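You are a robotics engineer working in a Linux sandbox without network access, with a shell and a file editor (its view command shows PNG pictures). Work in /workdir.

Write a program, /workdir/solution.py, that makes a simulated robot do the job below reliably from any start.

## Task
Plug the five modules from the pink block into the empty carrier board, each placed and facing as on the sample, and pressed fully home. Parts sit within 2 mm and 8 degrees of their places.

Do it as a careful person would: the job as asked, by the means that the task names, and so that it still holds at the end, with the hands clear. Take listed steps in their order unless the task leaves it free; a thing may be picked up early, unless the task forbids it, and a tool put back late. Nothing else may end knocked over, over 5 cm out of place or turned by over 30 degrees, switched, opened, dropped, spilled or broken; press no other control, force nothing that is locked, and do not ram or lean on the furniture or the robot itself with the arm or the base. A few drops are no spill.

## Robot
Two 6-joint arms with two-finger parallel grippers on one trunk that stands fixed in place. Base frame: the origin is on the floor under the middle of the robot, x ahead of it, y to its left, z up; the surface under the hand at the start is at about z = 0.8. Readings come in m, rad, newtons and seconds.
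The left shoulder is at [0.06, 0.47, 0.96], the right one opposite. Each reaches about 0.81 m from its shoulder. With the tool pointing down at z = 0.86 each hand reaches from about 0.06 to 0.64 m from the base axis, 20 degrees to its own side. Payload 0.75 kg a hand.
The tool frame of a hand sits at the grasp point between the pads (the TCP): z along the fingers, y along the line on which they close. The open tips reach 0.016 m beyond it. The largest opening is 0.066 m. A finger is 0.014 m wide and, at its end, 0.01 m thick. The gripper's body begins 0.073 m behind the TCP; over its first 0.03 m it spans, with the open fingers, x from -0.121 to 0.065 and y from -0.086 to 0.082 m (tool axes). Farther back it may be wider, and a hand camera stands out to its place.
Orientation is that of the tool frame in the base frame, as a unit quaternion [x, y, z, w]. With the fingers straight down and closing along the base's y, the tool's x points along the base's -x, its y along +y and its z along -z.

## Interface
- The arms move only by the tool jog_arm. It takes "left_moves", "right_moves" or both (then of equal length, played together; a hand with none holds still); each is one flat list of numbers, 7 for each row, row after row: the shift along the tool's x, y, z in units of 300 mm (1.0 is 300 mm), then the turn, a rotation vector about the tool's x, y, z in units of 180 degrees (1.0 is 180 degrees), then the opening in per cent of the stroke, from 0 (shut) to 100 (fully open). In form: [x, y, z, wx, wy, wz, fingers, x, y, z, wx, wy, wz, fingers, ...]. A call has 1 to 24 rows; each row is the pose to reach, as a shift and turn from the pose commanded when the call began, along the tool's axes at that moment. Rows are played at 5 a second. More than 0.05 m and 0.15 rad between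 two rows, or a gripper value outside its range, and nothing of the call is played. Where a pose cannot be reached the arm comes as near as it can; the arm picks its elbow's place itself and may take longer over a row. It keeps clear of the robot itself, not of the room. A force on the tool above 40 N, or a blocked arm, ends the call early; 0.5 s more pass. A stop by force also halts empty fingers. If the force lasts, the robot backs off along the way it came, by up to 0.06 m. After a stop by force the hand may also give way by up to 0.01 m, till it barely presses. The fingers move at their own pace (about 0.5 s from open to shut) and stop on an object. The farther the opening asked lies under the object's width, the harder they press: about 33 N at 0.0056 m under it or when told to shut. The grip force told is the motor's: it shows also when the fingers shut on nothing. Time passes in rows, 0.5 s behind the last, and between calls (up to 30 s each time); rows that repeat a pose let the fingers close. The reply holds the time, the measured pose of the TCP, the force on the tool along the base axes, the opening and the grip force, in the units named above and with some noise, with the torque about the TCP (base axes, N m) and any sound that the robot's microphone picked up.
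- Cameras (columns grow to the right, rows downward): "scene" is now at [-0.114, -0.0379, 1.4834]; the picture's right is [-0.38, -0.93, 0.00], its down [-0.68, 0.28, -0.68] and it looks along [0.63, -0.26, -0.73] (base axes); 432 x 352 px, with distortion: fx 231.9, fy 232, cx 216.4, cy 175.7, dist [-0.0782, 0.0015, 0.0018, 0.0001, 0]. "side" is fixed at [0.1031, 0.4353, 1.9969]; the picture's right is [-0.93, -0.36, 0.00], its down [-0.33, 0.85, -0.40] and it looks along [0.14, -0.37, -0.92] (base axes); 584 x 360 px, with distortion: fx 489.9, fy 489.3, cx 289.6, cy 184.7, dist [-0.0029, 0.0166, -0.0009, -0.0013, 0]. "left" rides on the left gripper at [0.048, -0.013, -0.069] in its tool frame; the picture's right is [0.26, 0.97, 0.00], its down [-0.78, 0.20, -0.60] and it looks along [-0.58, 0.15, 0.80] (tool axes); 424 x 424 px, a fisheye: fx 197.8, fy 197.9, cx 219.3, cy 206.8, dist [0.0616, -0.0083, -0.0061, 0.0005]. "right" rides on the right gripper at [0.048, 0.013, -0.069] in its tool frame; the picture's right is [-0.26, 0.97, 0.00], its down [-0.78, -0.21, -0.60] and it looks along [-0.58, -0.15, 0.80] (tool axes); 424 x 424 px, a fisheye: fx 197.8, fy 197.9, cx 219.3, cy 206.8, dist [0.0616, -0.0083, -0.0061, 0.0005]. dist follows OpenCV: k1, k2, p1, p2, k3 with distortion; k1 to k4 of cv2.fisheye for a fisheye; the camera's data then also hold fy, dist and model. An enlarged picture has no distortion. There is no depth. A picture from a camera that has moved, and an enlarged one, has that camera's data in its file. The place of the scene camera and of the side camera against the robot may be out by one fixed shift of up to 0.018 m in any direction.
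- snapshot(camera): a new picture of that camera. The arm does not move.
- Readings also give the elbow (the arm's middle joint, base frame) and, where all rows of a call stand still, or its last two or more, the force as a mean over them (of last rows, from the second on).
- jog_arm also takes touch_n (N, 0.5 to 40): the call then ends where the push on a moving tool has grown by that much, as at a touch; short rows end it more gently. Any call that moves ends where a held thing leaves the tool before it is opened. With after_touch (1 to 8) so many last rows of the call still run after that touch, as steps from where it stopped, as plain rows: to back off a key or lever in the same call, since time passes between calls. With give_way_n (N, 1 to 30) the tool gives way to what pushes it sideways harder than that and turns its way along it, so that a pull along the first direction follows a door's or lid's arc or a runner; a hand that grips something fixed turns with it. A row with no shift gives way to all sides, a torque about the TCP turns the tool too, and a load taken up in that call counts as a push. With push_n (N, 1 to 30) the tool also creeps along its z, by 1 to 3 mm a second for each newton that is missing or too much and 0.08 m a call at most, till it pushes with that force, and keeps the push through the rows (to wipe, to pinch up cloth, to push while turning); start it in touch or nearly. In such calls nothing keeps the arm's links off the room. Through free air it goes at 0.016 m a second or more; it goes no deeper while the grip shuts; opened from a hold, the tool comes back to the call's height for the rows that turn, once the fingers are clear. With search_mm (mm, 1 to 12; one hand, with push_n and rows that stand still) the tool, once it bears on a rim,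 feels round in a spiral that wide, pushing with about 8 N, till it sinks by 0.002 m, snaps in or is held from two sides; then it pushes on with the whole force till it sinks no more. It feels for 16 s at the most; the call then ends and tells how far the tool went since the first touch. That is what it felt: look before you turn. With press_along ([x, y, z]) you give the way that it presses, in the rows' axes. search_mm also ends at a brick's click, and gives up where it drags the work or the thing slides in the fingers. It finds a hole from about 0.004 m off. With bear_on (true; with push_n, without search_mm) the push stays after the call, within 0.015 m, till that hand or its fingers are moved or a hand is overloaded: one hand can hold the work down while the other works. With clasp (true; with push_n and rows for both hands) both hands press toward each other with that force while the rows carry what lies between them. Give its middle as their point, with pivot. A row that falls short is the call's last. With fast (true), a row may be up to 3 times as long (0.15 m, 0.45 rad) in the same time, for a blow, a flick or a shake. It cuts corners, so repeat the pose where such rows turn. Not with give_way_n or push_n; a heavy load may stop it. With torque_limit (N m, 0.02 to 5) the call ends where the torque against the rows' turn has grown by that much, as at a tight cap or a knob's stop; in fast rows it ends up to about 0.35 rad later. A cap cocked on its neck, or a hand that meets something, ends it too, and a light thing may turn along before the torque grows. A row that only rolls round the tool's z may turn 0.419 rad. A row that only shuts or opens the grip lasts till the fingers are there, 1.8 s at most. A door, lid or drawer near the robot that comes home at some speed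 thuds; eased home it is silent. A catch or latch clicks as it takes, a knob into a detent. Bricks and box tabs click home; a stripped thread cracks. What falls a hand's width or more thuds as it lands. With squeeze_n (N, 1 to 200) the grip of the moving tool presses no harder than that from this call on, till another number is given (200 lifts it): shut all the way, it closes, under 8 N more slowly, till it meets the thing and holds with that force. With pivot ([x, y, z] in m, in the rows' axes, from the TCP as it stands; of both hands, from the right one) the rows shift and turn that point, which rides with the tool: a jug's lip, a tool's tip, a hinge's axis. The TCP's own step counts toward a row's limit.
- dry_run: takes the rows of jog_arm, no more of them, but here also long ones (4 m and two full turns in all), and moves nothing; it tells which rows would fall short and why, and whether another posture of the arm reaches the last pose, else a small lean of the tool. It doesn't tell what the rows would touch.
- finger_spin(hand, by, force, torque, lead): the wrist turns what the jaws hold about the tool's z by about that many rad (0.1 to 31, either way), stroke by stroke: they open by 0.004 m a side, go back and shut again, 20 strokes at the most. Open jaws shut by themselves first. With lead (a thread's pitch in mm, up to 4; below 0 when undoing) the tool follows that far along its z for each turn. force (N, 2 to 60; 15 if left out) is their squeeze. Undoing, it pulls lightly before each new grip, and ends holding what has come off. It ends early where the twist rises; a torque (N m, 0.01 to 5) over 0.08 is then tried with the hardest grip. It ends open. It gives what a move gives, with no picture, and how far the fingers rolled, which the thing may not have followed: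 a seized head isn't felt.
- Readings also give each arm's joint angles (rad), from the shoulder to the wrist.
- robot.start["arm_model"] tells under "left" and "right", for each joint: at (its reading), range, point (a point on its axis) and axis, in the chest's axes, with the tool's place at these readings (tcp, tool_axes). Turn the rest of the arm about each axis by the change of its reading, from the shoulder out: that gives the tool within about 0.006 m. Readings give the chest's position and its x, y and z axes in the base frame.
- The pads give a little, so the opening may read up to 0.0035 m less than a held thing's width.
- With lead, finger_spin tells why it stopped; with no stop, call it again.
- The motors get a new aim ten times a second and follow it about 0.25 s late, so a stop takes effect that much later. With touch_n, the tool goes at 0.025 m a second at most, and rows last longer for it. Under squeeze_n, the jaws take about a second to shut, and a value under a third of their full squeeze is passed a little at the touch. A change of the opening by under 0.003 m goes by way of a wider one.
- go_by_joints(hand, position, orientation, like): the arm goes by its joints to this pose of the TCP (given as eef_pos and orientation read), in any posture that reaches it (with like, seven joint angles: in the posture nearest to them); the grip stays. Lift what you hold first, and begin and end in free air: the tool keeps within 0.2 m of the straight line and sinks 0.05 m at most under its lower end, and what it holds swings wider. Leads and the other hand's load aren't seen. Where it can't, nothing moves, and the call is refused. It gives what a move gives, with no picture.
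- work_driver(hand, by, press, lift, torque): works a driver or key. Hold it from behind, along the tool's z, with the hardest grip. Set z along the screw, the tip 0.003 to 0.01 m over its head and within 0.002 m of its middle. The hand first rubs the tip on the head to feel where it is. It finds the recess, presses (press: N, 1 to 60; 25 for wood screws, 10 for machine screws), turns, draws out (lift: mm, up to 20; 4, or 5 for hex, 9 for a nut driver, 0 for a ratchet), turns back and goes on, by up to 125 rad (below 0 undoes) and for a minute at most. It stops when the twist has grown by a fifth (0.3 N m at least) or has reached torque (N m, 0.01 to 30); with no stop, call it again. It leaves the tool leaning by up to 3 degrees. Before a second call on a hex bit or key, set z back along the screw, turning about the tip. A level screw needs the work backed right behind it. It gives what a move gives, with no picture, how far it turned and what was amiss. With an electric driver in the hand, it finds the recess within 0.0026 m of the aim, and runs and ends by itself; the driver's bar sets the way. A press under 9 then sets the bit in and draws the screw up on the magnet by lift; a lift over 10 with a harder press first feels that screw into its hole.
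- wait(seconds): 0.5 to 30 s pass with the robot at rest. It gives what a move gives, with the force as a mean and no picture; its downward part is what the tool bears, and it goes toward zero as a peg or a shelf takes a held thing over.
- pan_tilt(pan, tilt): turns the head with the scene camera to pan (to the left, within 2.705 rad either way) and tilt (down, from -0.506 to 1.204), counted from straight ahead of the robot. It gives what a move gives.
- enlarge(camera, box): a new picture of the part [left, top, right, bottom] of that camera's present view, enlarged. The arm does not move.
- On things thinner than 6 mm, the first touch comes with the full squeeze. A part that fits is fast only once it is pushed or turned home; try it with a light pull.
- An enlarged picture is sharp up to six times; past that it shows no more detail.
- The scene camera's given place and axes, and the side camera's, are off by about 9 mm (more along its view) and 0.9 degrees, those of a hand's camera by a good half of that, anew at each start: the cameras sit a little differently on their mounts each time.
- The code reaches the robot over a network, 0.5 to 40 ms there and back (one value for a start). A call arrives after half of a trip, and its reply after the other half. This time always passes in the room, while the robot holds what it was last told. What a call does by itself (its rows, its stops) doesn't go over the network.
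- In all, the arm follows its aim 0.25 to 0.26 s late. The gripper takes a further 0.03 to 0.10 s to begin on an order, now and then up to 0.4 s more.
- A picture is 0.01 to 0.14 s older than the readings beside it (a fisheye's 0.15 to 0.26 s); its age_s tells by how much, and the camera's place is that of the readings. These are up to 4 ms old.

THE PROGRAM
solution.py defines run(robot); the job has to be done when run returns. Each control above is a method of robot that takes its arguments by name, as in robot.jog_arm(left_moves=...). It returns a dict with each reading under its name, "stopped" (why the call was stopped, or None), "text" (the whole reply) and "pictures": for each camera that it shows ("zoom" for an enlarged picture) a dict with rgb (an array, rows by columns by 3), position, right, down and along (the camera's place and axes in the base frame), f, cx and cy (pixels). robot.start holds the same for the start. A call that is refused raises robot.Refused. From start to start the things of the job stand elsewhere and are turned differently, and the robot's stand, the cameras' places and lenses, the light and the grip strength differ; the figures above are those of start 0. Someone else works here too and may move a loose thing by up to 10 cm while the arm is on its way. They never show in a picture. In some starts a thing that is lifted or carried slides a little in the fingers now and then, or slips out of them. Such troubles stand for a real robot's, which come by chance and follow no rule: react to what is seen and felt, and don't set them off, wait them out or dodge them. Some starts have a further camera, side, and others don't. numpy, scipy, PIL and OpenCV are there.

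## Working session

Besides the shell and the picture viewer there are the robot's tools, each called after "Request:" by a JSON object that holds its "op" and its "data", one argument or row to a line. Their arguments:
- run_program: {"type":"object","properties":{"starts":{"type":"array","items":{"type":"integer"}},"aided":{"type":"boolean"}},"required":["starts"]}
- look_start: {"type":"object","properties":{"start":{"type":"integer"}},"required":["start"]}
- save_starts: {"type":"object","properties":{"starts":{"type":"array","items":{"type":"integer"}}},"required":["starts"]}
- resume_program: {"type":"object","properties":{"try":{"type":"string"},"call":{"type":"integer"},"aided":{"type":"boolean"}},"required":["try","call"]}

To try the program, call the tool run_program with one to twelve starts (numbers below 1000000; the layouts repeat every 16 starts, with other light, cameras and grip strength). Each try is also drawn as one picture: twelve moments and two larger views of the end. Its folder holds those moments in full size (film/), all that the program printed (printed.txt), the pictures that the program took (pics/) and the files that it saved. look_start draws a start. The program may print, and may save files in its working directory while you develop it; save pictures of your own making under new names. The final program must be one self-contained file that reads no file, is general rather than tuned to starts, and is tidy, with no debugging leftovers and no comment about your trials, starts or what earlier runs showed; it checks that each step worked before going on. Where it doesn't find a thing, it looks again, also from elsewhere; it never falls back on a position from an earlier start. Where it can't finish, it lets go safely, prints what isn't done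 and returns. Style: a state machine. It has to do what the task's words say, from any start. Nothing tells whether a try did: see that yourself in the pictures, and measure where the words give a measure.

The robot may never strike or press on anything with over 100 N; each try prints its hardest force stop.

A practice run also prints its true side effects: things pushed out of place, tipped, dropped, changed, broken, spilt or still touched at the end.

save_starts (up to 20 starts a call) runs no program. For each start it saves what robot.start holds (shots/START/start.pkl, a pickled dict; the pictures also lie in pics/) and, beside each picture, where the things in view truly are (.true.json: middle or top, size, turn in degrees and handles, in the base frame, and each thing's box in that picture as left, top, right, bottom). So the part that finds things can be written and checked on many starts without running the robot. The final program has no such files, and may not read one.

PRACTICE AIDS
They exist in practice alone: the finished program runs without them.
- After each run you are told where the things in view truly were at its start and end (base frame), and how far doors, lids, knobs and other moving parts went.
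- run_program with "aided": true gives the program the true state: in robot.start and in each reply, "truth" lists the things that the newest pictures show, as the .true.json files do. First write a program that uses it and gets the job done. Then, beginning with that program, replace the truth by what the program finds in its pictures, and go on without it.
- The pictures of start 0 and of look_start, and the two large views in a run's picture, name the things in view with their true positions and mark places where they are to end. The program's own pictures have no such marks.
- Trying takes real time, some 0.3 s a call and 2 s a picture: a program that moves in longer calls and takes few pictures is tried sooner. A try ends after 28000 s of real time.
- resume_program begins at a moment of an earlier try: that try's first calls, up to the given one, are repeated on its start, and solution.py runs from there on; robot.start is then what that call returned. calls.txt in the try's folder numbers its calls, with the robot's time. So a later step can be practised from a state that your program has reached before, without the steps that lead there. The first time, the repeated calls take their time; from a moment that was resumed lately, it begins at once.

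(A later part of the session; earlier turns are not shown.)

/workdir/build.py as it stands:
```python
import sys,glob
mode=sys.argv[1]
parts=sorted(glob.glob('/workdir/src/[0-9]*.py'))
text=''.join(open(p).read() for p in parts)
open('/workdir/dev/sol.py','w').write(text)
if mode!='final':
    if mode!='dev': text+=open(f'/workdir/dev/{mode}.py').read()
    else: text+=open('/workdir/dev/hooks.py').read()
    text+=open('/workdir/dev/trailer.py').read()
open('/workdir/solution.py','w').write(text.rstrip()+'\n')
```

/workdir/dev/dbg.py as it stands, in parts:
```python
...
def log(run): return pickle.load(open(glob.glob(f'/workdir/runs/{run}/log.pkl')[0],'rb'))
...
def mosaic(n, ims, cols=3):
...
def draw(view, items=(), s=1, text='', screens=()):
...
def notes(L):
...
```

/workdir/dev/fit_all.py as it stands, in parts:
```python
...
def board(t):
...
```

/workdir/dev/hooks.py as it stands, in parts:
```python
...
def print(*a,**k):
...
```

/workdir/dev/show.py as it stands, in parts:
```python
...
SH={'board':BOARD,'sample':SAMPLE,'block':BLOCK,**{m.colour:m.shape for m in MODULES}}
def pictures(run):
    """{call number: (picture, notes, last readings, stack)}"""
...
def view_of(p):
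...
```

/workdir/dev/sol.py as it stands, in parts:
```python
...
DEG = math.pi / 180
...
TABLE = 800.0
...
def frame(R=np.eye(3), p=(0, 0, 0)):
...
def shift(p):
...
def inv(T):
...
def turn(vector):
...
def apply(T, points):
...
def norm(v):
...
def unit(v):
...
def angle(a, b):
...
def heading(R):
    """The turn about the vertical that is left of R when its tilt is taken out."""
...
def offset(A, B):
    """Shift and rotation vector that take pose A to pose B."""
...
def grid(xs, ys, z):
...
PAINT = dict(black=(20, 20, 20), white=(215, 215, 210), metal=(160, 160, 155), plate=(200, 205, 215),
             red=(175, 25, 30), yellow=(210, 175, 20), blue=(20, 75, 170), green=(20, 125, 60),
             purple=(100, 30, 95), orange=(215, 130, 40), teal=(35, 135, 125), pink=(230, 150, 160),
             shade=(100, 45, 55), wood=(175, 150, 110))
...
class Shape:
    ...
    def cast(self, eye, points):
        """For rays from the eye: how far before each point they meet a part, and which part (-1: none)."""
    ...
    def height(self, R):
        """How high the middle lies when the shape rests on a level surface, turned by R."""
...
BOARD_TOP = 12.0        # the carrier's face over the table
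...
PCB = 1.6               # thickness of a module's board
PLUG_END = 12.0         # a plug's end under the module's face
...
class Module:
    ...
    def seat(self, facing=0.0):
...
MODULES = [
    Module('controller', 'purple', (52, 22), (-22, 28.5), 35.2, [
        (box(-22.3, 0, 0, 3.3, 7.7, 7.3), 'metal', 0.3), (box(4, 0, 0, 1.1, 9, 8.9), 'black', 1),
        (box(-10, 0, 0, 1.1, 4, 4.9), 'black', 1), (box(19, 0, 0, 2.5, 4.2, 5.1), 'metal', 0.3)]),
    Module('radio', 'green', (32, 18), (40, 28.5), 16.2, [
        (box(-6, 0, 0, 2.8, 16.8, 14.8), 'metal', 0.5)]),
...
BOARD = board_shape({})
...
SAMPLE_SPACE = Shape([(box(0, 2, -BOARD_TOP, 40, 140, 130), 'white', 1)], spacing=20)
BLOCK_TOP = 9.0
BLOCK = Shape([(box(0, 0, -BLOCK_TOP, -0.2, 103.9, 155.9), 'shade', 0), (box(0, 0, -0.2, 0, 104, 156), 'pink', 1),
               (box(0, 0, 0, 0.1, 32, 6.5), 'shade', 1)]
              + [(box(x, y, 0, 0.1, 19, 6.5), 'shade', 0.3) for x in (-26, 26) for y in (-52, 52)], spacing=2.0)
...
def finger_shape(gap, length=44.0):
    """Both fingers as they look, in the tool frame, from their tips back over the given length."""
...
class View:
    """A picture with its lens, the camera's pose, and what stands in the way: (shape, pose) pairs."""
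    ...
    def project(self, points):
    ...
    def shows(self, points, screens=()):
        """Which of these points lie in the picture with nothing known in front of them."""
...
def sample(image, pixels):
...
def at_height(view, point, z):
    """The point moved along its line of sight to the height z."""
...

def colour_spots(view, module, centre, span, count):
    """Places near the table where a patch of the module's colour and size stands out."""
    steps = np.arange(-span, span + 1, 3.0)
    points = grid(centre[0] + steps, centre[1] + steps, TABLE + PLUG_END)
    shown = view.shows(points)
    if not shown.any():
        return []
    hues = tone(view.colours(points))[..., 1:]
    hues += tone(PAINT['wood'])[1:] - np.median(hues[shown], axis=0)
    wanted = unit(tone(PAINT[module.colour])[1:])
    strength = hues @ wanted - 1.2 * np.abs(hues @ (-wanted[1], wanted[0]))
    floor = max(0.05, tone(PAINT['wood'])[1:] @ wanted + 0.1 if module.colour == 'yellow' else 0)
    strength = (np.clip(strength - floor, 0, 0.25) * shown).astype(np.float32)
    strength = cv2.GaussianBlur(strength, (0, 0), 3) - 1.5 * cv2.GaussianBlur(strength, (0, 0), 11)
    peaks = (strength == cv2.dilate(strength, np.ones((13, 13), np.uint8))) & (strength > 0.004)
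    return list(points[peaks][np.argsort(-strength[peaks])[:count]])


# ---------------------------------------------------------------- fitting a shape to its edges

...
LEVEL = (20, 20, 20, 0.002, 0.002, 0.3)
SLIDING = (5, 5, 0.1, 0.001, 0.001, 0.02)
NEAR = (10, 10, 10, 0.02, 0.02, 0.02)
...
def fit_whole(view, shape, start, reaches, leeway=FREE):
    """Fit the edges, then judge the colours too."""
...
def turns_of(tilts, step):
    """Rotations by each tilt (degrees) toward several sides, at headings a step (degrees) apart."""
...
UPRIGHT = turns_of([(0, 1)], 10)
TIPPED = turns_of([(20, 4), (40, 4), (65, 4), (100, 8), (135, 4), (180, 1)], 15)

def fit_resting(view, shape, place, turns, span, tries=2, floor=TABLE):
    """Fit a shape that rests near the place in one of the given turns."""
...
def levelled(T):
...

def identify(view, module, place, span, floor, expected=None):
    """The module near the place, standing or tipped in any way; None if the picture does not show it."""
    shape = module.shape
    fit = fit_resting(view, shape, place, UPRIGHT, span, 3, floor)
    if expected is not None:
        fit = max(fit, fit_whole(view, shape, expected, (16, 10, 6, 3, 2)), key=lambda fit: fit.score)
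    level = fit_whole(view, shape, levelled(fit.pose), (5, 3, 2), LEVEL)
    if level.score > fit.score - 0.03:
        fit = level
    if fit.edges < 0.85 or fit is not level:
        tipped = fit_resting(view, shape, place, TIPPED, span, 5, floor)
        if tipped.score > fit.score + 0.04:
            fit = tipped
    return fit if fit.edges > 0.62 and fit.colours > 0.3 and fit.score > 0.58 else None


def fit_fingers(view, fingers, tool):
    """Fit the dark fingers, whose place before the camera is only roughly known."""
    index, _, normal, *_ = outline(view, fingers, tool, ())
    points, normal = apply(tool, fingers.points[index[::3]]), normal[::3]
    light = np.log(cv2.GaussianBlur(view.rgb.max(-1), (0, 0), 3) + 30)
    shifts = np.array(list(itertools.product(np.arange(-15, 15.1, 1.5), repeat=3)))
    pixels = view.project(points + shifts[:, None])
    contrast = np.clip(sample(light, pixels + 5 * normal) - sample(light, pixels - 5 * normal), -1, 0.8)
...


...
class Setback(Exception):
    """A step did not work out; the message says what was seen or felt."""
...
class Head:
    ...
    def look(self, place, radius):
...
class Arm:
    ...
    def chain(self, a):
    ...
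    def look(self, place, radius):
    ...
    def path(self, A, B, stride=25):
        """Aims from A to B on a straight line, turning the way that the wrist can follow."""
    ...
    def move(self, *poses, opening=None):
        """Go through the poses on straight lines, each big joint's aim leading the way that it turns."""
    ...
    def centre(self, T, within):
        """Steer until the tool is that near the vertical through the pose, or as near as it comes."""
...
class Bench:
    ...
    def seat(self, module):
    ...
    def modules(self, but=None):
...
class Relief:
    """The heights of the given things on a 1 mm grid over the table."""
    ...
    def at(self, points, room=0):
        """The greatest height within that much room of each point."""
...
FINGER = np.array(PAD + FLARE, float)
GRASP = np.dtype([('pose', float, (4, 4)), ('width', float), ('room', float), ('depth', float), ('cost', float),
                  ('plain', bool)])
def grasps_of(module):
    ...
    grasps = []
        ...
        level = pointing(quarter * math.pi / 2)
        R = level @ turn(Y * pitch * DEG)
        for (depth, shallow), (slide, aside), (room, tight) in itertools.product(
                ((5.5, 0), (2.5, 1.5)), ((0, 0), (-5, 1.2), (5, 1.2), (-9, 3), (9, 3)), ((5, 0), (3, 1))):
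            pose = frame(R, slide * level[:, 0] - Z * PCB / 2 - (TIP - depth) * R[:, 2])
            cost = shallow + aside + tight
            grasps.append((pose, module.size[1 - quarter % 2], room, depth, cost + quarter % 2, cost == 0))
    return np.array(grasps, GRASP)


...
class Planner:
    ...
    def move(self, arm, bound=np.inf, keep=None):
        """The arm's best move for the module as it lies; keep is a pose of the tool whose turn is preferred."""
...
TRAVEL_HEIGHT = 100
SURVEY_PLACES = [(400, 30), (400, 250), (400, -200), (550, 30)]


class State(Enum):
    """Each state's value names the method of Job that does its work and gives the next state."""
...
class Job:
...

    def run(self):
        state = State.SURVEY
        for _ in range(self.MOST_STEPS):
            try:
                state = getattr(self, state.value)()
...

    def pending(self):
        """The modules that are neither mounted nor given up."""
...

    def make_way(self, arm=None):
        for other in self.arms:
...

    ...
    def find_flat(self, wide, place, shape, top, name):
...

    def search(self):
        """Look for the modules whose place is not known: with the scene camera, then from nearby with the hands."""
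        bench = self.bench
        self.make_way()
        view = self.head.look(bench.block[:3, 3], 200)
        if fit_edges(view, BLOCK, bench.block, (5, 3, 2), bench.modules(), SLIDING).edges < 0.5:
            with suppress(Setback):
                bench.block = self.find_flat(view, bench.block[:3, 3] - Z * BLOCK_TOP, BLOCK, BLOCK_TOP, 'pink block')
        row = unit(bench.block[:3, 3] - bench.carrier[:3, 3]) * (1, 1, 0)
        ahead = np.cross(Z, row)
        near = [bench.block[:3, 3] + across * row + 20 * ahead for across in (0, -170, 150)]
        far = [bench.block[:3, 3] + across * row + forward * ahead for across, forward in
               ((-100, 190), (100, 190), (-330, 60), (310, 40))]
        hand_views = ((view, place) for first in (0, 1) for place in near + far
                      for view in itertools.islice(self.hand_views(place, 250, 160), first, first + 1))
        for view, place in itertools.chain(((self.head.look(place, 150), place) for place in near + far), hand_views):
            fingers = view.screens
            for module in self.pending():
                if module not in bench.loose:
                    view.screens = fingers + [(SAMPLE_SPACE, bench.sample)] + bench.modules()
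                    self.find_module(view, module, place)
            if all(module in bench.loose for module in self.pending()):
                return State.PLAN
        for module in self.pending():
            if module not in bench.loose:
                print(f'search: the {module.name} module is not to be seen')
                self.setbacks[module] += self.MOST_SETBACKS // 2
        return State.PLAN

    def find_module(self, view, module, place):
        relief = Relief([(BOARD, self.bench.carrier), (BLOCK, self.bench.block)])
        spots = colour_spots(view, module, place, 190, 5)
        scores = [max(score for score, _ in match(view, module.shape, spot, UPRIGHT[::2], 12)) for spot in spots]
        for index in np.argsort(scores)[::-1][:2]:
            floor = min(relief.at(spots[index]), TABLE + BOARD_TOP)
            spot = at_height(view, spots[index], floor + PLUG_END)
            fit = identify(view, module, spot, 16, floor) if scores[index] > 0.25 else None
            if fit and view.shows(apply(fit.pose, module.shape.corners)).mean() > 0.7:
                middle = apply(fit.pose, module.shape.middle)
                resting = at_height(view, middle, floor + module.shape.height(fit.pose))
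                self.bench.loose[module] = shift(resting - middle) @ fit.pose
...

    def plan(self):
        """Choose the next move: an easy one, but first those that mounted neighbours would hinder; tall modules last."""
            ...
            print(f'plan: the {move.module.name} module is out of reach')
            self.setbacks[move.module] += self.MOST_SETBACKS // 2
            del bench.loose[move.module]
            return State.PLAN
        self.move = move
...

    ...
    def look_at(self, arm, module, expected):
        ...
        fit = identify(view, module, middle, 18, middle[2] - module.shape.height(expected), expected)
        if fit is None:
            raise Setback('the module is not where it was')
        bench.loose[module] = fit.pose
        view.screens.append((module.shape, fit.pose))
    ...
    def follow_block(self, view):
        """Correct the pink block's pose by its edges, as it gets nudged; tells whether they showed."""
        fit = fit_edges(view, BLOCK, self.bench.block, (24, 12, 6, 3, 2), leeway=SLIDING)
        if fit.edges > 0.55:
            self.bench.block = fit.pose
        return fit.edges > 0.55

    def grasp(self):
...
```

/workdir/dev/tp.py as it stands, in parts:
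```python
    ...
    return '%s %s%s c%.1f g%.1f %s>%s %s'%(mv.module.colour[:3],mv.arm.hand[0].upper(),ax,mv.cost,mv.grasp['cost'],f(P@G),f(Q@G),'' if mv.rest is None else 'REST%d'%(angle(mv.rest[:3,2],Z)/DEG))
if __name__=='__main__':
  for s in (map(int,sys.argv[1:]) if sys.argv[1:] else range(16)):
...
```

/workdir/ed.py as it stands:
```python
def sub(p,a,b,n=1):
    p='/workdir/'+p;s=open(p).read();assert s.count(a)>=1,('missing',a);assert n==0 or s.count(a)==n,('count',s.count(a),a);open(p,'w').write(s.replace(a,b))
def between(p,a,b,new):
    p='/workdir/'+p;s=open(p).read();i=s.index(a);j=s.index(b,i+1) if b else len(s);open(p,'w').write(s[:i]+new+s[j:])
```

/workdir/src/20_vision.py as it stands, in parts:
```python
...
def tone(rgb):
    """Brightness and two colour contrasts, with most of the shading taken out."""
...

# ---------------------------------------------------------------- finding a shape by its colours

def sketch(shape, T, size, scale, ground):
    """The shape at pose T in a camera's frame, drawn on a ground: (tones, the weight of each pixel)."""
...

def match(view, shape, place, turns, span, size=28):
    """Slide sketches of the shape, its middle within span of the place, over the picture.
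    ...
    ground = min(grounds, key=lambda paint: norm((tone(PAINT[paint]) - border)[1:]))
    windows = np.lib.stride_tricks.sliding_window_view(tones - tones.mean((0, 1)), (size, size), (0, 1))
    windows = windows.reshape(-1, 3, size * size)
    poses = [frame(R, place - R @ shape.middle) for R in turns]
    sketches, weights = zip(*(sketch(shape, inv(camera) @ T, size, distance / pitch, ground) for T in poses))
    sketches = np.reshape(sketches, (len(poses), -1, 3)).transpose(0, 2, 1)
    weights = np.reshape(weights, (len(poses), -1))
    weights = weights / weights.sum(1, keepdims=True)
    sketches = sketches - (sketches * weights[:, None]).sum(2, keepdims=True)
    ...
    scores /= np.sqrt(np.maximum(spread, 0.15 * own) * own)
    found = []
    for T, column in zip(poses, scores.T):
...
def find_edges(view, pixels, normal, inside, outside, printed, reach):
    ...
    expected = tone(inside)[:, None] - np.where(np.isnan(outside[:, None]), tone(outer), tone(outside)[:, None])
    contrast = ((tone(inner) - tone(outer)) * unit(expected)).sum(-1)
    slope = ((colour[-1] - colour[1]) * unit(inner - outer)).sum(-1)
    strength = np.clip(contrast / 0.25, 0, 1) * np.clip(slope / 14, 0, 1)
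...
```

View /workdir/v/t.png

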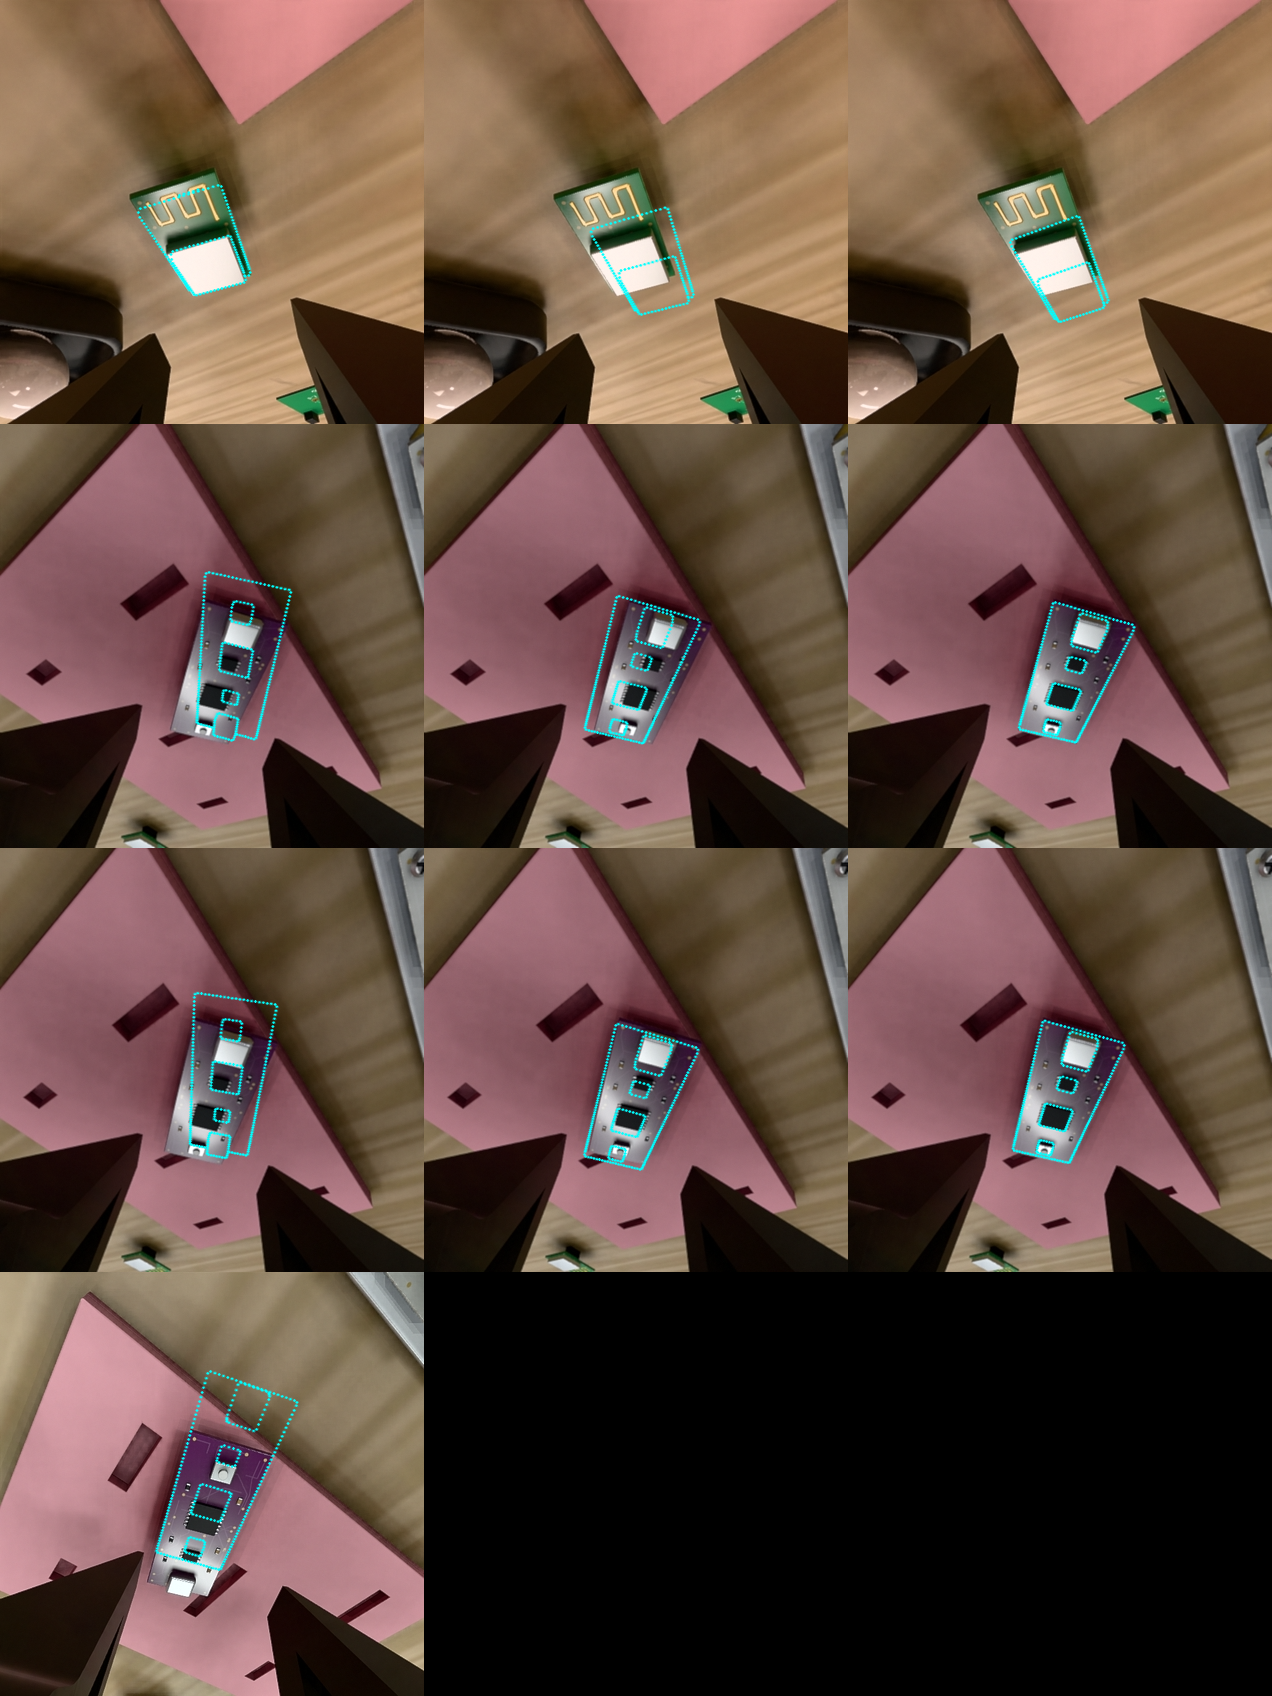

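```bash
cd /workdir/dev; cat > mkset.py <<'E'
"""Collect identify cases (view, module, label pose or None) from the logs into sets/*.pkl"""
from show import *
os.makedirs('sets',exist_ok=True)
for d in sorted(glob.glob('/workdir/runs/*/log.pkl')):
    run=d.split('/')[-2]
    if int(run[:3])<11 or os.path.exists(f'sets/{run}.pkl'):continue
    L=log(run);n=-1;truth={};T={}
    for name,k,r,t in L:
        if name!='note':n+=1
        for x in r.get('truth') or []:truth[x['name']]=x
        if name=='enlarge':T[n]=dict(truth)
    P=pictures(run);cases=[];scenes=[]
    for n,p in P.items():
        v=view_of(p);v.rgb=v.rgb.astype(np.uint8)
        tr={m.colour:next((x for nm,x in T[n].items() if m.name+' module' in nm),None) for m in MODULES}
        if p[4]=='scene' and 'search' in p[3]:scenes.append(dict(n=n,pic=p[0],truth=tr))
        for kind,k in p[1]:
            if kind=='nofit' or kind=='fit' and k['who'] in('identify','fit_held','seating') and k['name'] in tr:
                cases.append(dict(run=run,n=n,cam=p[4],pic=p[0],campose=v.pose,tool=getattr(v,'tool',None),gap=1000*p[2].get(p[4]+'_finger_gap',0),kind=k.get('who','nofit'),note=k,truth=tr[k['name']]))
    pickle.dump(dict(cases=cases,scenes=scenes),open(f'sets/{run}.pkl','wb'));print(run,len(cases),len(scenes))
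E
python3 mkset.py; python3 - <<'E'
from dbg import *
S=pickle.load(open('sets/013_start4.pkl','rb'))
for c in S['cases']:
    if c['kind'] in('identify','nofit'):
        k=c['note'];t=c['truth'];m=[m for m in MODULES if m.colour==k['name']][0]
        p=apply(k['pose'],m.shape.middle) if 'pose' in k else k['place']
        print(c['n'],c['cam'],k['name'],c['kind'],(p-1000*np.array(t['centre'])).round(),t['yaw'],t.get('tilt'),'pose' in k and (round(heading(k['pose'])/DEG),round(angle(k['pose'][:3,2],Z)/DEG),'%.2f %.2f'%(k['edges'],k['colours'])))
print(t)
E
python3 show.py 013_start4 43 44 45 333 334 335
```

```text
011_start0 44 9
012_start1 53 3
012_start2 0 0
013_start15 38 16
013_start2 73 12
013_start4 54 21
013_start9 70 12
44 scene green identify [ 65. 246.  -4.] -1.0 0 (-41, 127, '0.83 0.43')
44 scene blue identify [21. 26. -8.] -146.0 0 (-146, 0, '0.92 0.82')
44 scene yellow identify [ 32.  29. -14.] 32.0 0 (33, 0, '0.94 0.79')
44 scene red identify [26. 31. -9.] -80.0 0 (-79, 0, '1.00 0.71')
58 right purple identify [12. 26. -1.] -64.0 0 (-63, 0, '0.98 0.78')
61 left blue identify [15. 27. -1.] -146.0 0 (-145, 0, '0.94 0.90')
96 right purple identify [12. 27. -1.] -64.0 0 (-63, 0, '0.98 0.74')
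113 right purple identify [12. 26. -1.] -50.0 0 (-49, 0, '0.98 0.69')
116 left purple nofit [12. 26. -1.] -50.0 0 False
122 scene purple identify [22. 27. -9.] -50.0 0 (-50, 0, '0.97 0.56')
124 left purple nofit [15. 27. -0.] -50.0 0 False
130 scene purple identify [ 24.  27. -11.] -50.0 0 (-50, 0, '0.96 0.56')
132 left purple nofit [15. 27. -0.] -50.0 0 False
138 scene purple identify [23. 27. -9.] -50.0 0 (-50, 0, '0.97 0.56')
140 right purple identify [13. 26. -1.] -50.0 0 (-49, 0, '0.99 0.73')
160 right purple identify [13. 26. -1.] -69.0 0 (-68, 0, '0.99 0.69')
163 left purple nofit [-50.  36.   1.] -74.0 49 False
168 scene purple identify [ 24.  30. -11.] -74.0 49 (98, 63, '0.75 0.74')
171 right yellow identify [14. 24. -2.] 32.0 0 (33, 0, '0.95 0.85')
190 right yellow identify [11. 25. -2.] -29.0 0 (-28, 0, '0.90 0.64')
193 left yellow identify [15. 28. -1.] -29.0 0 (-28, 0, '0.95 0.86')
231 left red identify [15. 32. -1.] -80.0 0 (-79, 0, '0.89 0.72')
273 right purple identify [13. 24. -3.] -74.0 49 (-74, 50, '0.87 0.75')
297 right purple identify [15. 26.  1.] 10.0 49 (11, 54, '0.81 0.76')
300 left purple identify [15. 29. -0.] 10.0 49 (11, 49, '0.85 0.83')
335 scene green nofit [158.  26.   4.] -1.0 0 False
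335 scene green nofit [158.  65.   4.] -1.0 0 False
336 scene green identify [202.  60.  -5.] -1.0 0 (121, 137, '0.66 0.52')
{'name': 'green radio module', 'centre': [0.555, -0.16, 0.808], 'size': [0.032, 0.018, 0.015], 'yaw': -1.0, 'tilt': 0, 'foot_top_z': [0.8, 0.815]}
```

View /workdir/v/t.png

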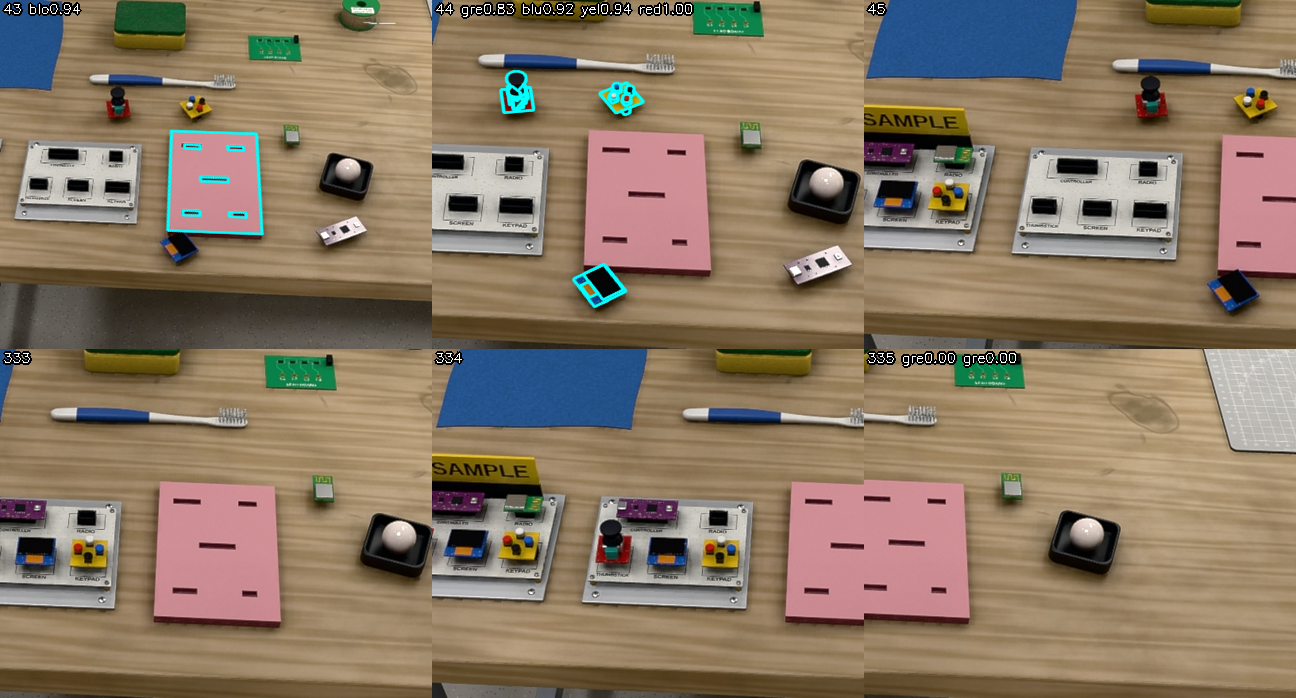

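```bash
cd /workdir/dev; cat > tv.py <<'E'
"""identify on hover cases, with and without synthetic glare; negatives too"""
from dbg import *
import sys,sol
COL={m.colour:m for m in MODULES}
def view(c):
    v=View(c['pic']);v.pose=c['campose']
    if c['tool'] is not None:v.screens=[(finger_shape(c['gap'],75),c['tool'])]
    return v
def glare(v,m,T,rng):
    h,w=v.rgb.shape[:2];mask=np.zeros((h*2,w*2),np.uint8)
    P=lambda pts:cv2.convexHull(((v.project(apply(T,pts))+.25)*2*16).astype(np.int32))
    top=m.board[0][m.board[0][:,2]==0];cv2.fillConvexPoly(mask,P(top),255,8,4)
    for part in m.shape.parts[2:]:cv2.fillConvexPoly(mask,P(part[0]),30,8,4)
    mask=cv2.resize(mask,(w,h),interpolation=cv2.INTER_AREA)/255.
    px=v.project(apply(T,top));r=norm(px-px.mean(0)).max();c=px.mean(0)+rng.normal(size=2)*r*.6
    yy,xx=np.mgrid[:h,:w];g=rng.uniform(90,220)*np.exp(-((xx-c[0])**2+(yy-c[1])**2)/(2*(r*rng.uniform(.6,1.5))**2))
    v.rgb=np.clip(np.sqrt(v.rgb**2+(1.15*g*mask)[...,None]**2),0,255).astype(np.float32)
def labelled():
    out=[]
    for f in sorted(glob.glob('sets/*.pkl')):
        for c in pickle.load(open(f,'rb'))['cases']:
            k,t=c['note'],c['truth']
            if c['cam']=='scene' or t is None:continue
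            m=COL[k['name']]
            if c['kind']=='identify':
                if abs((heading(k['pose'])/DEG-t['yaw']+180)%360-180)<12 or t.get('tilt',0)>20:out.append((c,m,k['pose']))
            elif c['kind']=='nofit' and (c['run'],c['n']) in HARD:
                v=view(c);out.append((c,m,frame(turn(Z*HARD[c['run'],c['n']][3]*DEG),HARD[c['run'],c['n']][:3])))
    return out
HARD={('013_start4',116):(472.06,-7.6,818.95,-48.8),('013_start4',124):(471.4,-7.1,818.5,-48.9),('013_start9',59):(527.5,-163.5,811,162)}
if __name__=='__main__':
    rng=np.random.default_rng(1);cases=labelled();step=int(sys.argv[2]) if sys.argv[2:] else 1;ims=[];t0=time.time();S=[]
    for c,m,T in [x for i,x in enumerate(cases) if i%step==0 or x[0]['kind']=='nofit']:
        v=view(c);mode=sys.argv[1];mid=apply(T,m.shape.middle);floor=mid[2]-m.shape.height(T);d=np.r_[rng.uniform(-9,9,2),0]
        if 'g' in mode and c['kind']!='nofit':glare(v,m,T,rng)
        ex=shift(d)@T@frame(turn(Z*rng.normal()*2*DEG)) if 'e' in mode else None
        if 'n' in mode:m=MODULES[(MODULES.index(m)+rng.integers(1,5))%5]
        f=identify(v,m,mid+d,18,floor,ex)
        if 'n' in mode:
            if f:print('FALSE',c['run'],c['n'],m.colour,'%.2f %.2f'%(f.edges,f.colours));ims.append(draw(v,[(m.shape,f.pose)],.5))
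            continue
        e=offset(T,f.pose) if f else None
        if f:S.append((f.edges,f.colours,f.score))
        if f is None or norm(e[:3])>4 or norm(e[3:])>8*DEG:
            print(c['run'],c['n'],m.colour,f and ('%.2f %.2f'%(f.edges,f.colours),e[:3].round(),(e[3:]/DEG).round()));ims.append(draw(v,[(m.shape,f.pose)] if f else [],.5,str(c['n'])))
    print('cases',len(cases)//step,'bad',len(ims),'%.0fs'%(time.time()-t0),S and np.percentile(S,[0,5,25,50],axis=0).T.tolist().__repr__()[:0],S and np.percentile(S,[0,5,25,50],axis=0).T.ravel())
    if ims:mosaic('t',ims[:30],6)
E
(python3 tv.py p > /tmp/a.txt &  python3 tv.py g > /tmp/b.txt; wait); cat /tmp/a.txt /tmp/b.txt
```

```text
013_start4 116 purple None
013_start4 124 purple None
013_start4 273 purple ('0.86 0.77', array([ 3., -0., -5.]), array([-5.,  2., -3.]))
013_start9 59 green None
013_start9 307 purple None
cases 82 bad 5 29s  [0.71 0.75 0.87 0.93 0.44 0.58 0.73 0.82 0.65 0.72 0.8  0.86]
011_start0 104 green None
011_start0 150 green None
011_start0 196 purple None
011_start0 208 purple None
011_start0 243 red None
011_start0 266 red None
012_start1 54 purple None
012_start1 90 red None
012_start1 136 green ('0.79 0.46', array([ 0.,  0., -0.]), array([   0.,   -0., -180.]))
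012_start1 140 green ('0.74 0.57', array([ 0.,  1., -5.]), array([-141.,    2.,    0.]))
012_start1 198 yellow None
012_start1 238 green None
013_start15 62 purple None
013_start15 95 green None
013_start15 263 purple None
013_start15 268 purple None
013_start2 80 green None
013_start2 261 red None
013_start2 327 red None
013_start4 58 purple None
013_start4 96 purple None
013_start4 113 purple None
013_start4 116 purple None
013_start4 124 purple None
013_start4 140 purple None
013_start4 231 red None
013_start4 273 purple ('0.78 0.73', array([ 3., -0., -5.]), array([-1.,  3., -0.]))
013_start4 300 purple None
013_start9 59 green None
013_start9 303 purple None
013_start9 307 purple None
013_start9 365 red None
013_start9 370 red None
cases 82 bad 33 43s  [0.68 0.73 0.84 0.9  0.36 0.4  0.5  0.62 0.61 0.62 0.66 0.74]
```

```bash
cd /workdir; cp src/20_vision.py dev/20_vision_v1.py; python3 - <<'E'
from ed import *
V='src/20_vision.py'
sub(V,'''# ---------------------------------------------------------------- finding a shape by its colours
''','''def grain(tones):
    """The direction of the edges, whichever side is the brighter; glare leaves it much as it is."""
    dx, dy = cv2.Scharr(tones, -1, 1, 0) / 32, cv2.Scharr(tones, -1, 0, 1) / 32
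    xx, yy, xy = (dx * dx).sum(-1), (dy * dy).sum(-1), (dx * dy).sum(-1)
    return np.stack([xx - yy, 2 * xy], -1) / (xx + yy + GS**2)[..., None]


GS, GW, AG = 0.05, 0.5, 0.6

# ---------------------------------------------------------------- finding a shape by its colours
''')
between(V,"    windows = np.lib.stride_tricks","    found = []",'''    poses = [frame(R, place - R @ shape.middle) for R in turns]
    sketches, weights = zip(*(sketch(shape, inv(camera) @ T, size, distance / pitch, ground) for T in poses))
    scores = ((1 - GW) * correlate(tones, sketches, weights)
              + GW * correlate(grain(tones) * shown[..., None], [grain(drawn) for drawn in sketches], weights))
''')
sub(V,'''def match(view''','''def correlate(image, sketches, weights):
    """The weighted correlation of every window of the image with every sketch."""
    count, size, _, channels = np.shape(sketches)
    windows = np.lib.stride_tricks.sliding_window_view(image - image.mean((0, 1)), (size, size), (0, 1))
    windows = windows.reshape(-1, channels, size * size)
    sketches = np.reshape(sketches, (count, -1, channels)).transpose(0, 2, 1)
    weights = np.reshape(weights, (count, -1))
    weights = weights / weights.sum(1, keepdims=True)
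    sketches = sketches - (sketches * weights[:, None]).sum(2, keepdims=True)
    weighted = sketches * weights[:, None]
    spread = (windows**2).sum(1) @ weights.T - sum((windows[:, c] @ weights.T)**2 for c in range(channels))
    own = (weighted * sketches).sum((1, 2))
    products = windows.reshape(len(windows), -1) @ weighted.reshape(count, -1).T
    return products / np.sqrt(np.maximum(spread, 0.15 * own) * own)


def match(view''')
sub(V,'''    contrast = ((tone(inner) - tone(outer)) * unit(expected)).sum(-1)
''','''    change = tone(inner) - tone(outer)
    contrast = np.maximum((change * unit(expected)).sum(-1), AG * np.minimum(norm(change), 0.25))
''')
E
python3 build.py dev; cd dev; sed -i "s/^COL=/for a in sys.argv[3:]:exec('sol.'+a)\nCOL=/" tv.py
(python3 tv.py p > /tmp/a.txt &  python3 tv.py g > /tmp/b.txt; wait); cat /tmp/a.txt /tmp/b.txt; (python3 tv.py n > /tmp/a.txt &  python3 tv.py g 1 AG=0 > /tmp/b.txt; wait); cat /tmp/a.txt; tail -1 /tmp/b.txt
```

```text
013_start4 273 purple ('0.95 0.64', array([ 3., -0., -6.]), array([-3.,  3., -2.]))
013_start4 297 purple ('0.73 0.58', array([-1., -1.,  0.]), array([-5.,  4.,  5.]))
cases 82 bad 2 28s  [0.73 0.87 0.92 0.96 0.38 0.52 0.66 0.74 0.63 0.72 0.8  0.84]
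012_start1 238 green None
013_start4 273 purple ('0.95 0.61', array([ 4., -0., -6.]), array([0., 4., 1.]))
013_start4 297 purple ('0.87 0.56', array([ -0.,   8., -11.]), array([-0., -4., -3.]))
013_start9 159 blue ('0.92 0.69', array([-1., -0.,  1.]), array([105.,  40., 139.]))
cases 82 bad 4 31s  [0.86 0.88 0.93 0.97 0.32 0.37 0.51 0.6  0.61 0.63 0.73 0.78]
FALSE 013_start15 183 blue 0.96 0.47
FALSE 013_start15 185 green 0.78 0.43
FALSE 013_start15 212 green 0.76 0.48
cases 82 bad 3 67s [] []
cases 82 bad 18 52s  [0.64 0.69 0.78 0.86 0.38 0.45 0.54 0.62 0.58 0.59 0.66 0.73]
```

```bash
cd /workdir/dev; python3 tv.py n >/dev/null; cp ../v/t.png ../v/a.png; python3 tv.py g > /dev/null; python3 -c "
import cv2,numpy as np
a,b=cv2.imread('../v/a.png'),cv2.imread('../v/t.png');cv2.imwrite('../v/t.png',np.hstack([a,b]))"
```

```text
(no output)
```

View /workdir/v/t.png

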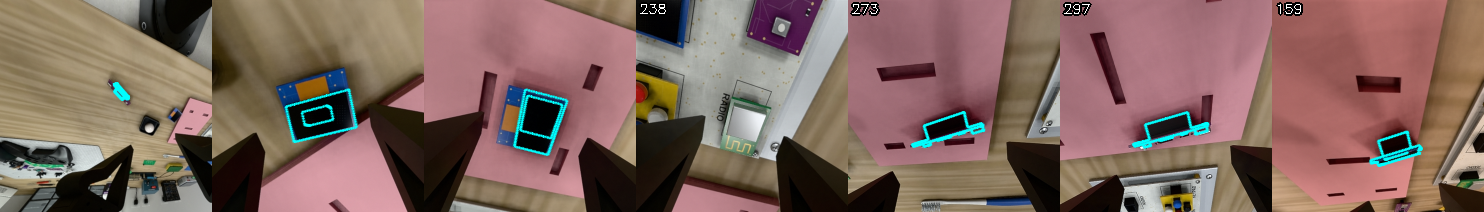

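```bash
cd /workdir; python3 - <<'E'
from ed import *
V='src/20_vision.py'
sub(V,"(xx + yy + GS**2)","(xx + yy + 0.05**2)")
sub(V,"GS, GW, AG = 0.05, 0.5, 0.6\n\n","")
sub(V,'''    scores = ((1 - GW) * correlate(tones, sketches, weights)
              + GW * correlate(grain(tones) * shown[..., None], [grain(drawn) for drawn in sketches], weights))
''','''    scores = (correlate(tones, sketches, weights)
              + correlate(grain(tones) * shown[..., None], [grain(drawn) for drawn in sketches], weights)) / 2
''')
sub(V,"AG * np.minimum","0.6 * np.minimum")
between(V,"def colour_spots(","# ---------------------------------------------------------------- fitting",'''def painted(view, module, T):
    """The share of the module's bare board that shows the module's colour or the white of glare."""
    points = grid(*np.outer(module.size, np.linspace(-0.45, 0.45, 14)), -PCB / 2).reshape(-1, 3)
    bare = (module.shape.cast(apply(inv(T), view.eye), points)[1] == 1) & view.shows(apply(T, points))
    light, *hue = tone(sample(view.rgb, view.project(apply(T, points))[None])[0]).T
    wanted = unit(tone(PAINT[module.colour])[1:])
    along, across = wanted @ hue, np.abs((-wanted[1], wanted[0]) @ np.array(hue))
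    glare = (np.hypot(*hue) < 0.17) & (light > tone((80, 80, 80))[0])
    return ((along > 0.03 + 0.9 * across) | glare)[bare].mean() if bare.any() else 0


def spots(view, centre, span, count):
    """Places near the table where something of a module's size stands out from what is around it."""
    steps = np.arange(-span, span + 1, 3.0)
    points = grid(centre[0] + steps, centre[1] + steps, TABLE + PLUG_END)
    shown = view.shows(points)
    colours = view.colours(points)
    ground = cv2.medianBlur(colours.astype(np.uint8), 25)
    strength = np.clip(norm(tone(colours) - tone(ground)) - 0.06, 0, 0.15).astype(np.float32) * shown
    strength = cv2.GaussianBlur(strength, (0, 0), 3) - cv2.GaussianBlur(strength, (0, 0), 11)
    peaks = (strength == cv2.dilate(strength, np.ones((9, 9), np.uint8))) & (strength > 0.015)
    return points[peaks][np.argsort(-strength[peaks])[:count]]


''')
between(V,"def identify(","def fit_fingers(",'''def identify(view, module, place, span, floor, expected=None):
    """The module near the place, standing or tipped in any way; None if the picture does not show it."""
    shape = module.shape
    fit = fit_resting(view, shape, place, UPRIGHT, span, 3, floor)
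    if expected is not None:
        fits = fit_whole(view, shape, expected, (16, 10, 6, 3, 2)), fit_resting(view, shape, place, [expected[:3, :3]], span, 1, floor)
        known = max(fits, key=lambda fit: fit.score)
        fit = known if known.score > fit.score - 0.03 else fit
    level = fit_whole(view, shape, levelled(fit.pose), (5, 3, 2), LEVEL)
    if level.score > fit.score - 0.03:
        fit = level
    if fit.score < 0.75 or fit is not level:
        tipped = fit_resting(view, shape, place, TIPPED, span, 5, floor)
        if tipped.score > fit.score + 0.04:
            fit = tipped
    plausible = fit.edges > 0.68 and fit.colours > 0.28 and fit.score > 0.57
    return fit if plausible and painted(view, module, fit.pose) > 0.45 else None


''')
P='src/40_plan.py'
sub(P,'''        R = level @ turn(Y * pitch * DEG)
''','''        R = level @ turn(Y * pitch * DEG)
        edge_on = 4 * max(0, 1 - abs((R @ SIGHT)[2]) / 0.5)
''')
sub(P,"cost + quarter % 2, cost == 0","cost + quarter % 2 + edge_on, cost == 0")
sub(P,"GRASP = np.dtype(","SIGHT = np.array([-0.47, 0, 0.88])      # the way from a hand's camera to what it takes, in the tool frame\nGRASP = np.dtype(")

J='src/50_job.py'
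between(J,"    def search(self):","    def plan(self):",'''    def search(self):
        """Look for the modules whose place is not known: with the scene camera, then from nearby with the hands."""
        bench = self.bench
        self.make_way()
        view = self.head.look(bench.block[:3, 3], 200)
        if not self.follow_block(view):
            with suppress(Setback):
                bench.block = self.find_flat(view, bench.block[:3, 3] - Z * BLOCK_TOP, BLOCK, BLOCK_TOP, 'pink block')
        row = unit(bench.block[:3, 3] - bench.carrier[:3, 3]) * (1, 1, 0)
        places = [bench.block[:3, 3] + across * row + ahead * np.cross(Z, row) for across, ahead in SEARCH_PLACES]
        scene_views = ((self.head.look(place, 150), place) for place in places)
        hand_views = ((view, place) for first in (0, 1) for place in places
                      for view in itertools.islice(self.hand_views(place, 250, 160), first, first + 1))
        likely = []
        for count, (view, place) in enumerate(itertools.chain(scene_views, hand_views)):
            likely += self.candidates(view, place)
            for score, module, pose in sorted(likely, key=lambda candidate: -candidate[0]):
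                free = all(norm(pose[:2, 3] - other[:2, 3]) > 16 for _, other in bench.modules())
                if module in self.missing() and free and score > 0.76 - 0.02 * count:
                    bench.loose[module] = pose
            if not self.missing():
                return State.PLAN
        for module in self.missing():
            print(f'search: the {module.name} module is not to be seen')
            self.setbacks[module] += self.MOST_SETBACKS // 2
        return State.PLAN

    def candidates(self, view, place):
        """(score, module, pose) for whatever looks like a missing module in the picture."""
        bench, found = self.bench, []
        view.screens += [(SAMPLE_SPACE, bench.sample)] + bench.modules()
        relief = Relief([(BOARD, bench.carrier), (BLOCK, bench.block)])
        floors = [(spot, min(relief.at(spot), TABLE + BOARD_TOP)) for spot in spots(view, place, 190, 22)]
        floors = [(at_height(view, spot, floor + PLUG_END), floor) for spot, floor in floors]
        for module in self.missing():
            rough = [max(match(view, module.shape, spot, ROUGH, 14, 20), key=lambda match: match[0]) for spot, _ in floors]
            scores = [score + 0.3 * painted(view, module, pose) for score, pose in rough]
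            for index in np.argsort(scores)[::-1][:3]:
                floor = floors[index][1]
                fit = identify(view, module, apply(rough[index][1], module.shape.middle), 12, floor)
                if fit is None or view.shows(apply(fit.pose, module.shape.corners)).mean() < 0.7:
                    continue
                middle = apply(fit.pose, module.shape.middle)
                pose = shift(at_height(view, middle, floor + module.shape.height(fit.pose)) - middle) @ fit.pose
                refuted = sum(norm(pose[:2, 3] - other) < 15 for other in self.refuted[module])
                found.append((fit.score - 0.08 * refuted, module, pose))
                if found[-1][0] > 0.76:
                    break
        return found

''')
sub(J,'''    def make_way(self''','''    def missing(self):
        return [module for module in self.pending() if module not in self.bench.loose]

    def make_way(self''')
sub(J,"SURVEY_PLACES = [(400, 30), (400, 250), (400, -200), (550, 30)]\n","SURVEY_PLACES = [(400, 30), (400, 250), (400, -200), (550, 30)]\nSEARCH_PLACES = [(0, 20), (-170, 20), (150, 20), (-100, 190), (100, 190), (-330, 60), (310, 40)]    # from the pink block\n")
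sub(J,"\n    def run(self):","        self.refuted = {module: [] for module in MODULES}   # places where a module seemed to be, and was not\n\n    def run(self):")
sub(J,"            del bench.loose[move.module]\n","            self.refuted[move.module].append(bench.loose.pop(move.module)[:2, 3])\n")
sub(J,"            self.setbacks[move.module] += self.MOST_SETBACKS // 2\n","            self.setbacks[move.module] += 2\n")
sub(J,"        if fit is None:\n            raise Setback('the module is not where it was')","        if fit is None:\n            self.refuted[module].append(expected[:2, 3])\n            raise Setback('the module is not where it was')")
sub(J,'''        if fit.edges > 0.55:
            self.bench.block = fit.pose
        return fit.edges > 0.55
''','''        if fit.edges > 0.55:
            self.bench.block = frame(turn(Z * heading(fit.pose)), (*fit.pose[:2, 3], TABLE + BLOCK_TOP))
        return fit.edges > 0.55
''')
sub(V,"SLIDING = (5, 5, 0.1, 0.001, 0.001, 0.02)","SLIDING = (5, 5, 0.7, 0.005, 0.005, 0.02)")
sub(V,"TIPPED = turns_of(","ROUGH = turns_of([(0, 1)], 20) + turns_of([(50, 2), (100, 2), (180, 1)], 30)\nTIPPED = turns_of(")
E
python3 build.py dev; cd dev; (python3 tv.py p > /tmp/a.txt &  python3 tv.py g > /tmp/b.txt; wait); cat /tmp/a.txt /tmp/b.txt; (python3 tv.py n > /tmp/a.txt &  python3 tv.py ge > /tmp/b.txt; wait); cat /tmp/a.txt /tmp/b.txt
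cat > ts.py <<'E'
"""scene search, offline: every search picture, all modules missing but the mounted ones"""
from show import *
import sol
ims=[];tot=bad=false=0;t0=time.time();npic=0
for run in sys.argv[1:]:
    S=pickle.load(open(f'sets/{run}.pkl','rb'));L=log(run)
    class R:start=L[0][2]
    job=Job(R);b=job.bench;F=[k for t,k,_,_ in notes(L) if t=='fit']
    flat=lambda T,z:frame(turn(Z*heading(T)),(*T[:2,3],z))
    b.carrier=flat([k['pose'] for k in F if k['name']=='board'][-1],812);b.sample=flat([k['pose'] for k in F if k['name']=='sample'][-1],812)
    b.block=flat([k['pose'] for k in F if k['name']=='block' and k['edges']>.7][1],809);b.facing={m:0 for m in MODULES}
    offs=[apply(c['note']['pose'],SH[c['note']['name']].middle)-1000*np.array(c['truth']['centre']) for c in S['cases'] if c['kind']=='identify' and c['cam']!='scene' and c['truth']]
    off=np.median(offs,0)*(1,1,0)
    for s in S['scenes'][1:40]:
        v=View(s['pic']);place=at_height(v,apply(v.pose,(*((v.size/2-v.centre)/v.focus),1)),809)
        if norm(place-v.eye)*v.size.max()/v.focus[0]>380:continue
        b.loose={};b.mounted={};want={}
        for m in MODULES:
            t=s['truth'][m.colour]
            if not t:continue
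            p=1000*np.array(t['centre'])+off
            if norm((p-b.seat(m)[:3,3])[:2])<8 and p[2]>815:b.mounted[m]=m.seat()
            else:want[m]=(p,t)
        found=job.candidates(v,place);npic+=1;flag=False;txt=''
        for m,(p,t) in want.items():
            ok=[(sc,T) for sc,mm,T in found if mm is m and norm((apply(T,m.shape.middle)-p)[:2])<14 and (t['tilt']>20 or abs((heading(T)/DEG-t['yaw']+180)%360-180)<15)]
            px=View(s['pic']).project(p)
            if np.all(px>35) and np.all(px<v.size-35):
                tot+=1
                if not ok:bad+=1;flag=True;print('MISS',run,s['n'],m.colour,p.round())
                elif ok[0][0]<.76:print('weak',run,s['n'],m.colour,'%.2f'%ok[0][0])
        for sc,m,T in found:
            if m not in want or norm((apply(T,m.shape.middle)-want[m][0])[:2])>14:false+=1;flag=True;print('FALSE',run,s['n'],m.colour,'%.2f'%sc,T[:3,3].round(),round(angle(T[:3,2],Z)/DEG))
        if flag:
            im=draw(View(s['pic']),[(m.shape,T) for _,m,T in found],1,'%s %d'%(run,s['n']))
            for q in v.project(spots(v,place,190,22)):cv2.circle(im,tuple(int(x) for x in q),4,(255,0,255),1)
            ims.append(im)
print('pictures',npic,'wanted',tot,'missed',bad,'false',false,'%.0fs'%(time.time()-t0))
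if ims:mosaic('t',ims[:12],4)
E
python3 ts.py 011_start0 012_start1 013_start2 013_start4 013_start9 013_start15
```

```text
013_start4 273 purple ('0.95 0.64', array([ 3., -0., -6.]), array([-3.,  3., -2.]))
013_start4 297 purple ('0.73 0.58', array([-1., -1.,  0.]), array([-5.,  4.,  5.]))
cases 82 bad 2 29s  [0.73 0.88 0.92 0.96 0.39 0.52 0.66 0.74 0.66 0.72 0.8  0.84]
012_start1 238 green None
013_start4 273 purple ('0.95 0.61', array([ 4., -0., -6.]), array([0., 4., 1.]))
013_start4 297 purple ('0.87 0.56', array([ -0.,   8., -11.]), array([-0., -4., -3.]))
013_start9 159 blue ('0.92 0.69', array([-1., -0.,  1.]), array([105.,  40., 139.]))
cases 82 bad 4 41s  [0.86 0.88 0.93 0.98 0.32 0.37 0.51 0.6  0.61 0.64 0.73 0.78]
cases 82 bad 0 64s [] []
011_start0 208 purple None
cases 82 bad 1 48s  [0.85 0.88 0.93 0.97 0.32 0.41 0.52 0.61 0.62 0.67 0.73 0.78]
weak 013_start15 48 purple 0.73
MISS 013_start15 48 green [285.  67. 808.]
FALSE 013_start15 49 blue 0.62 [326. 120. 823.] 136
pictures 12 wanted 23 missed 1 false 1 67s
```

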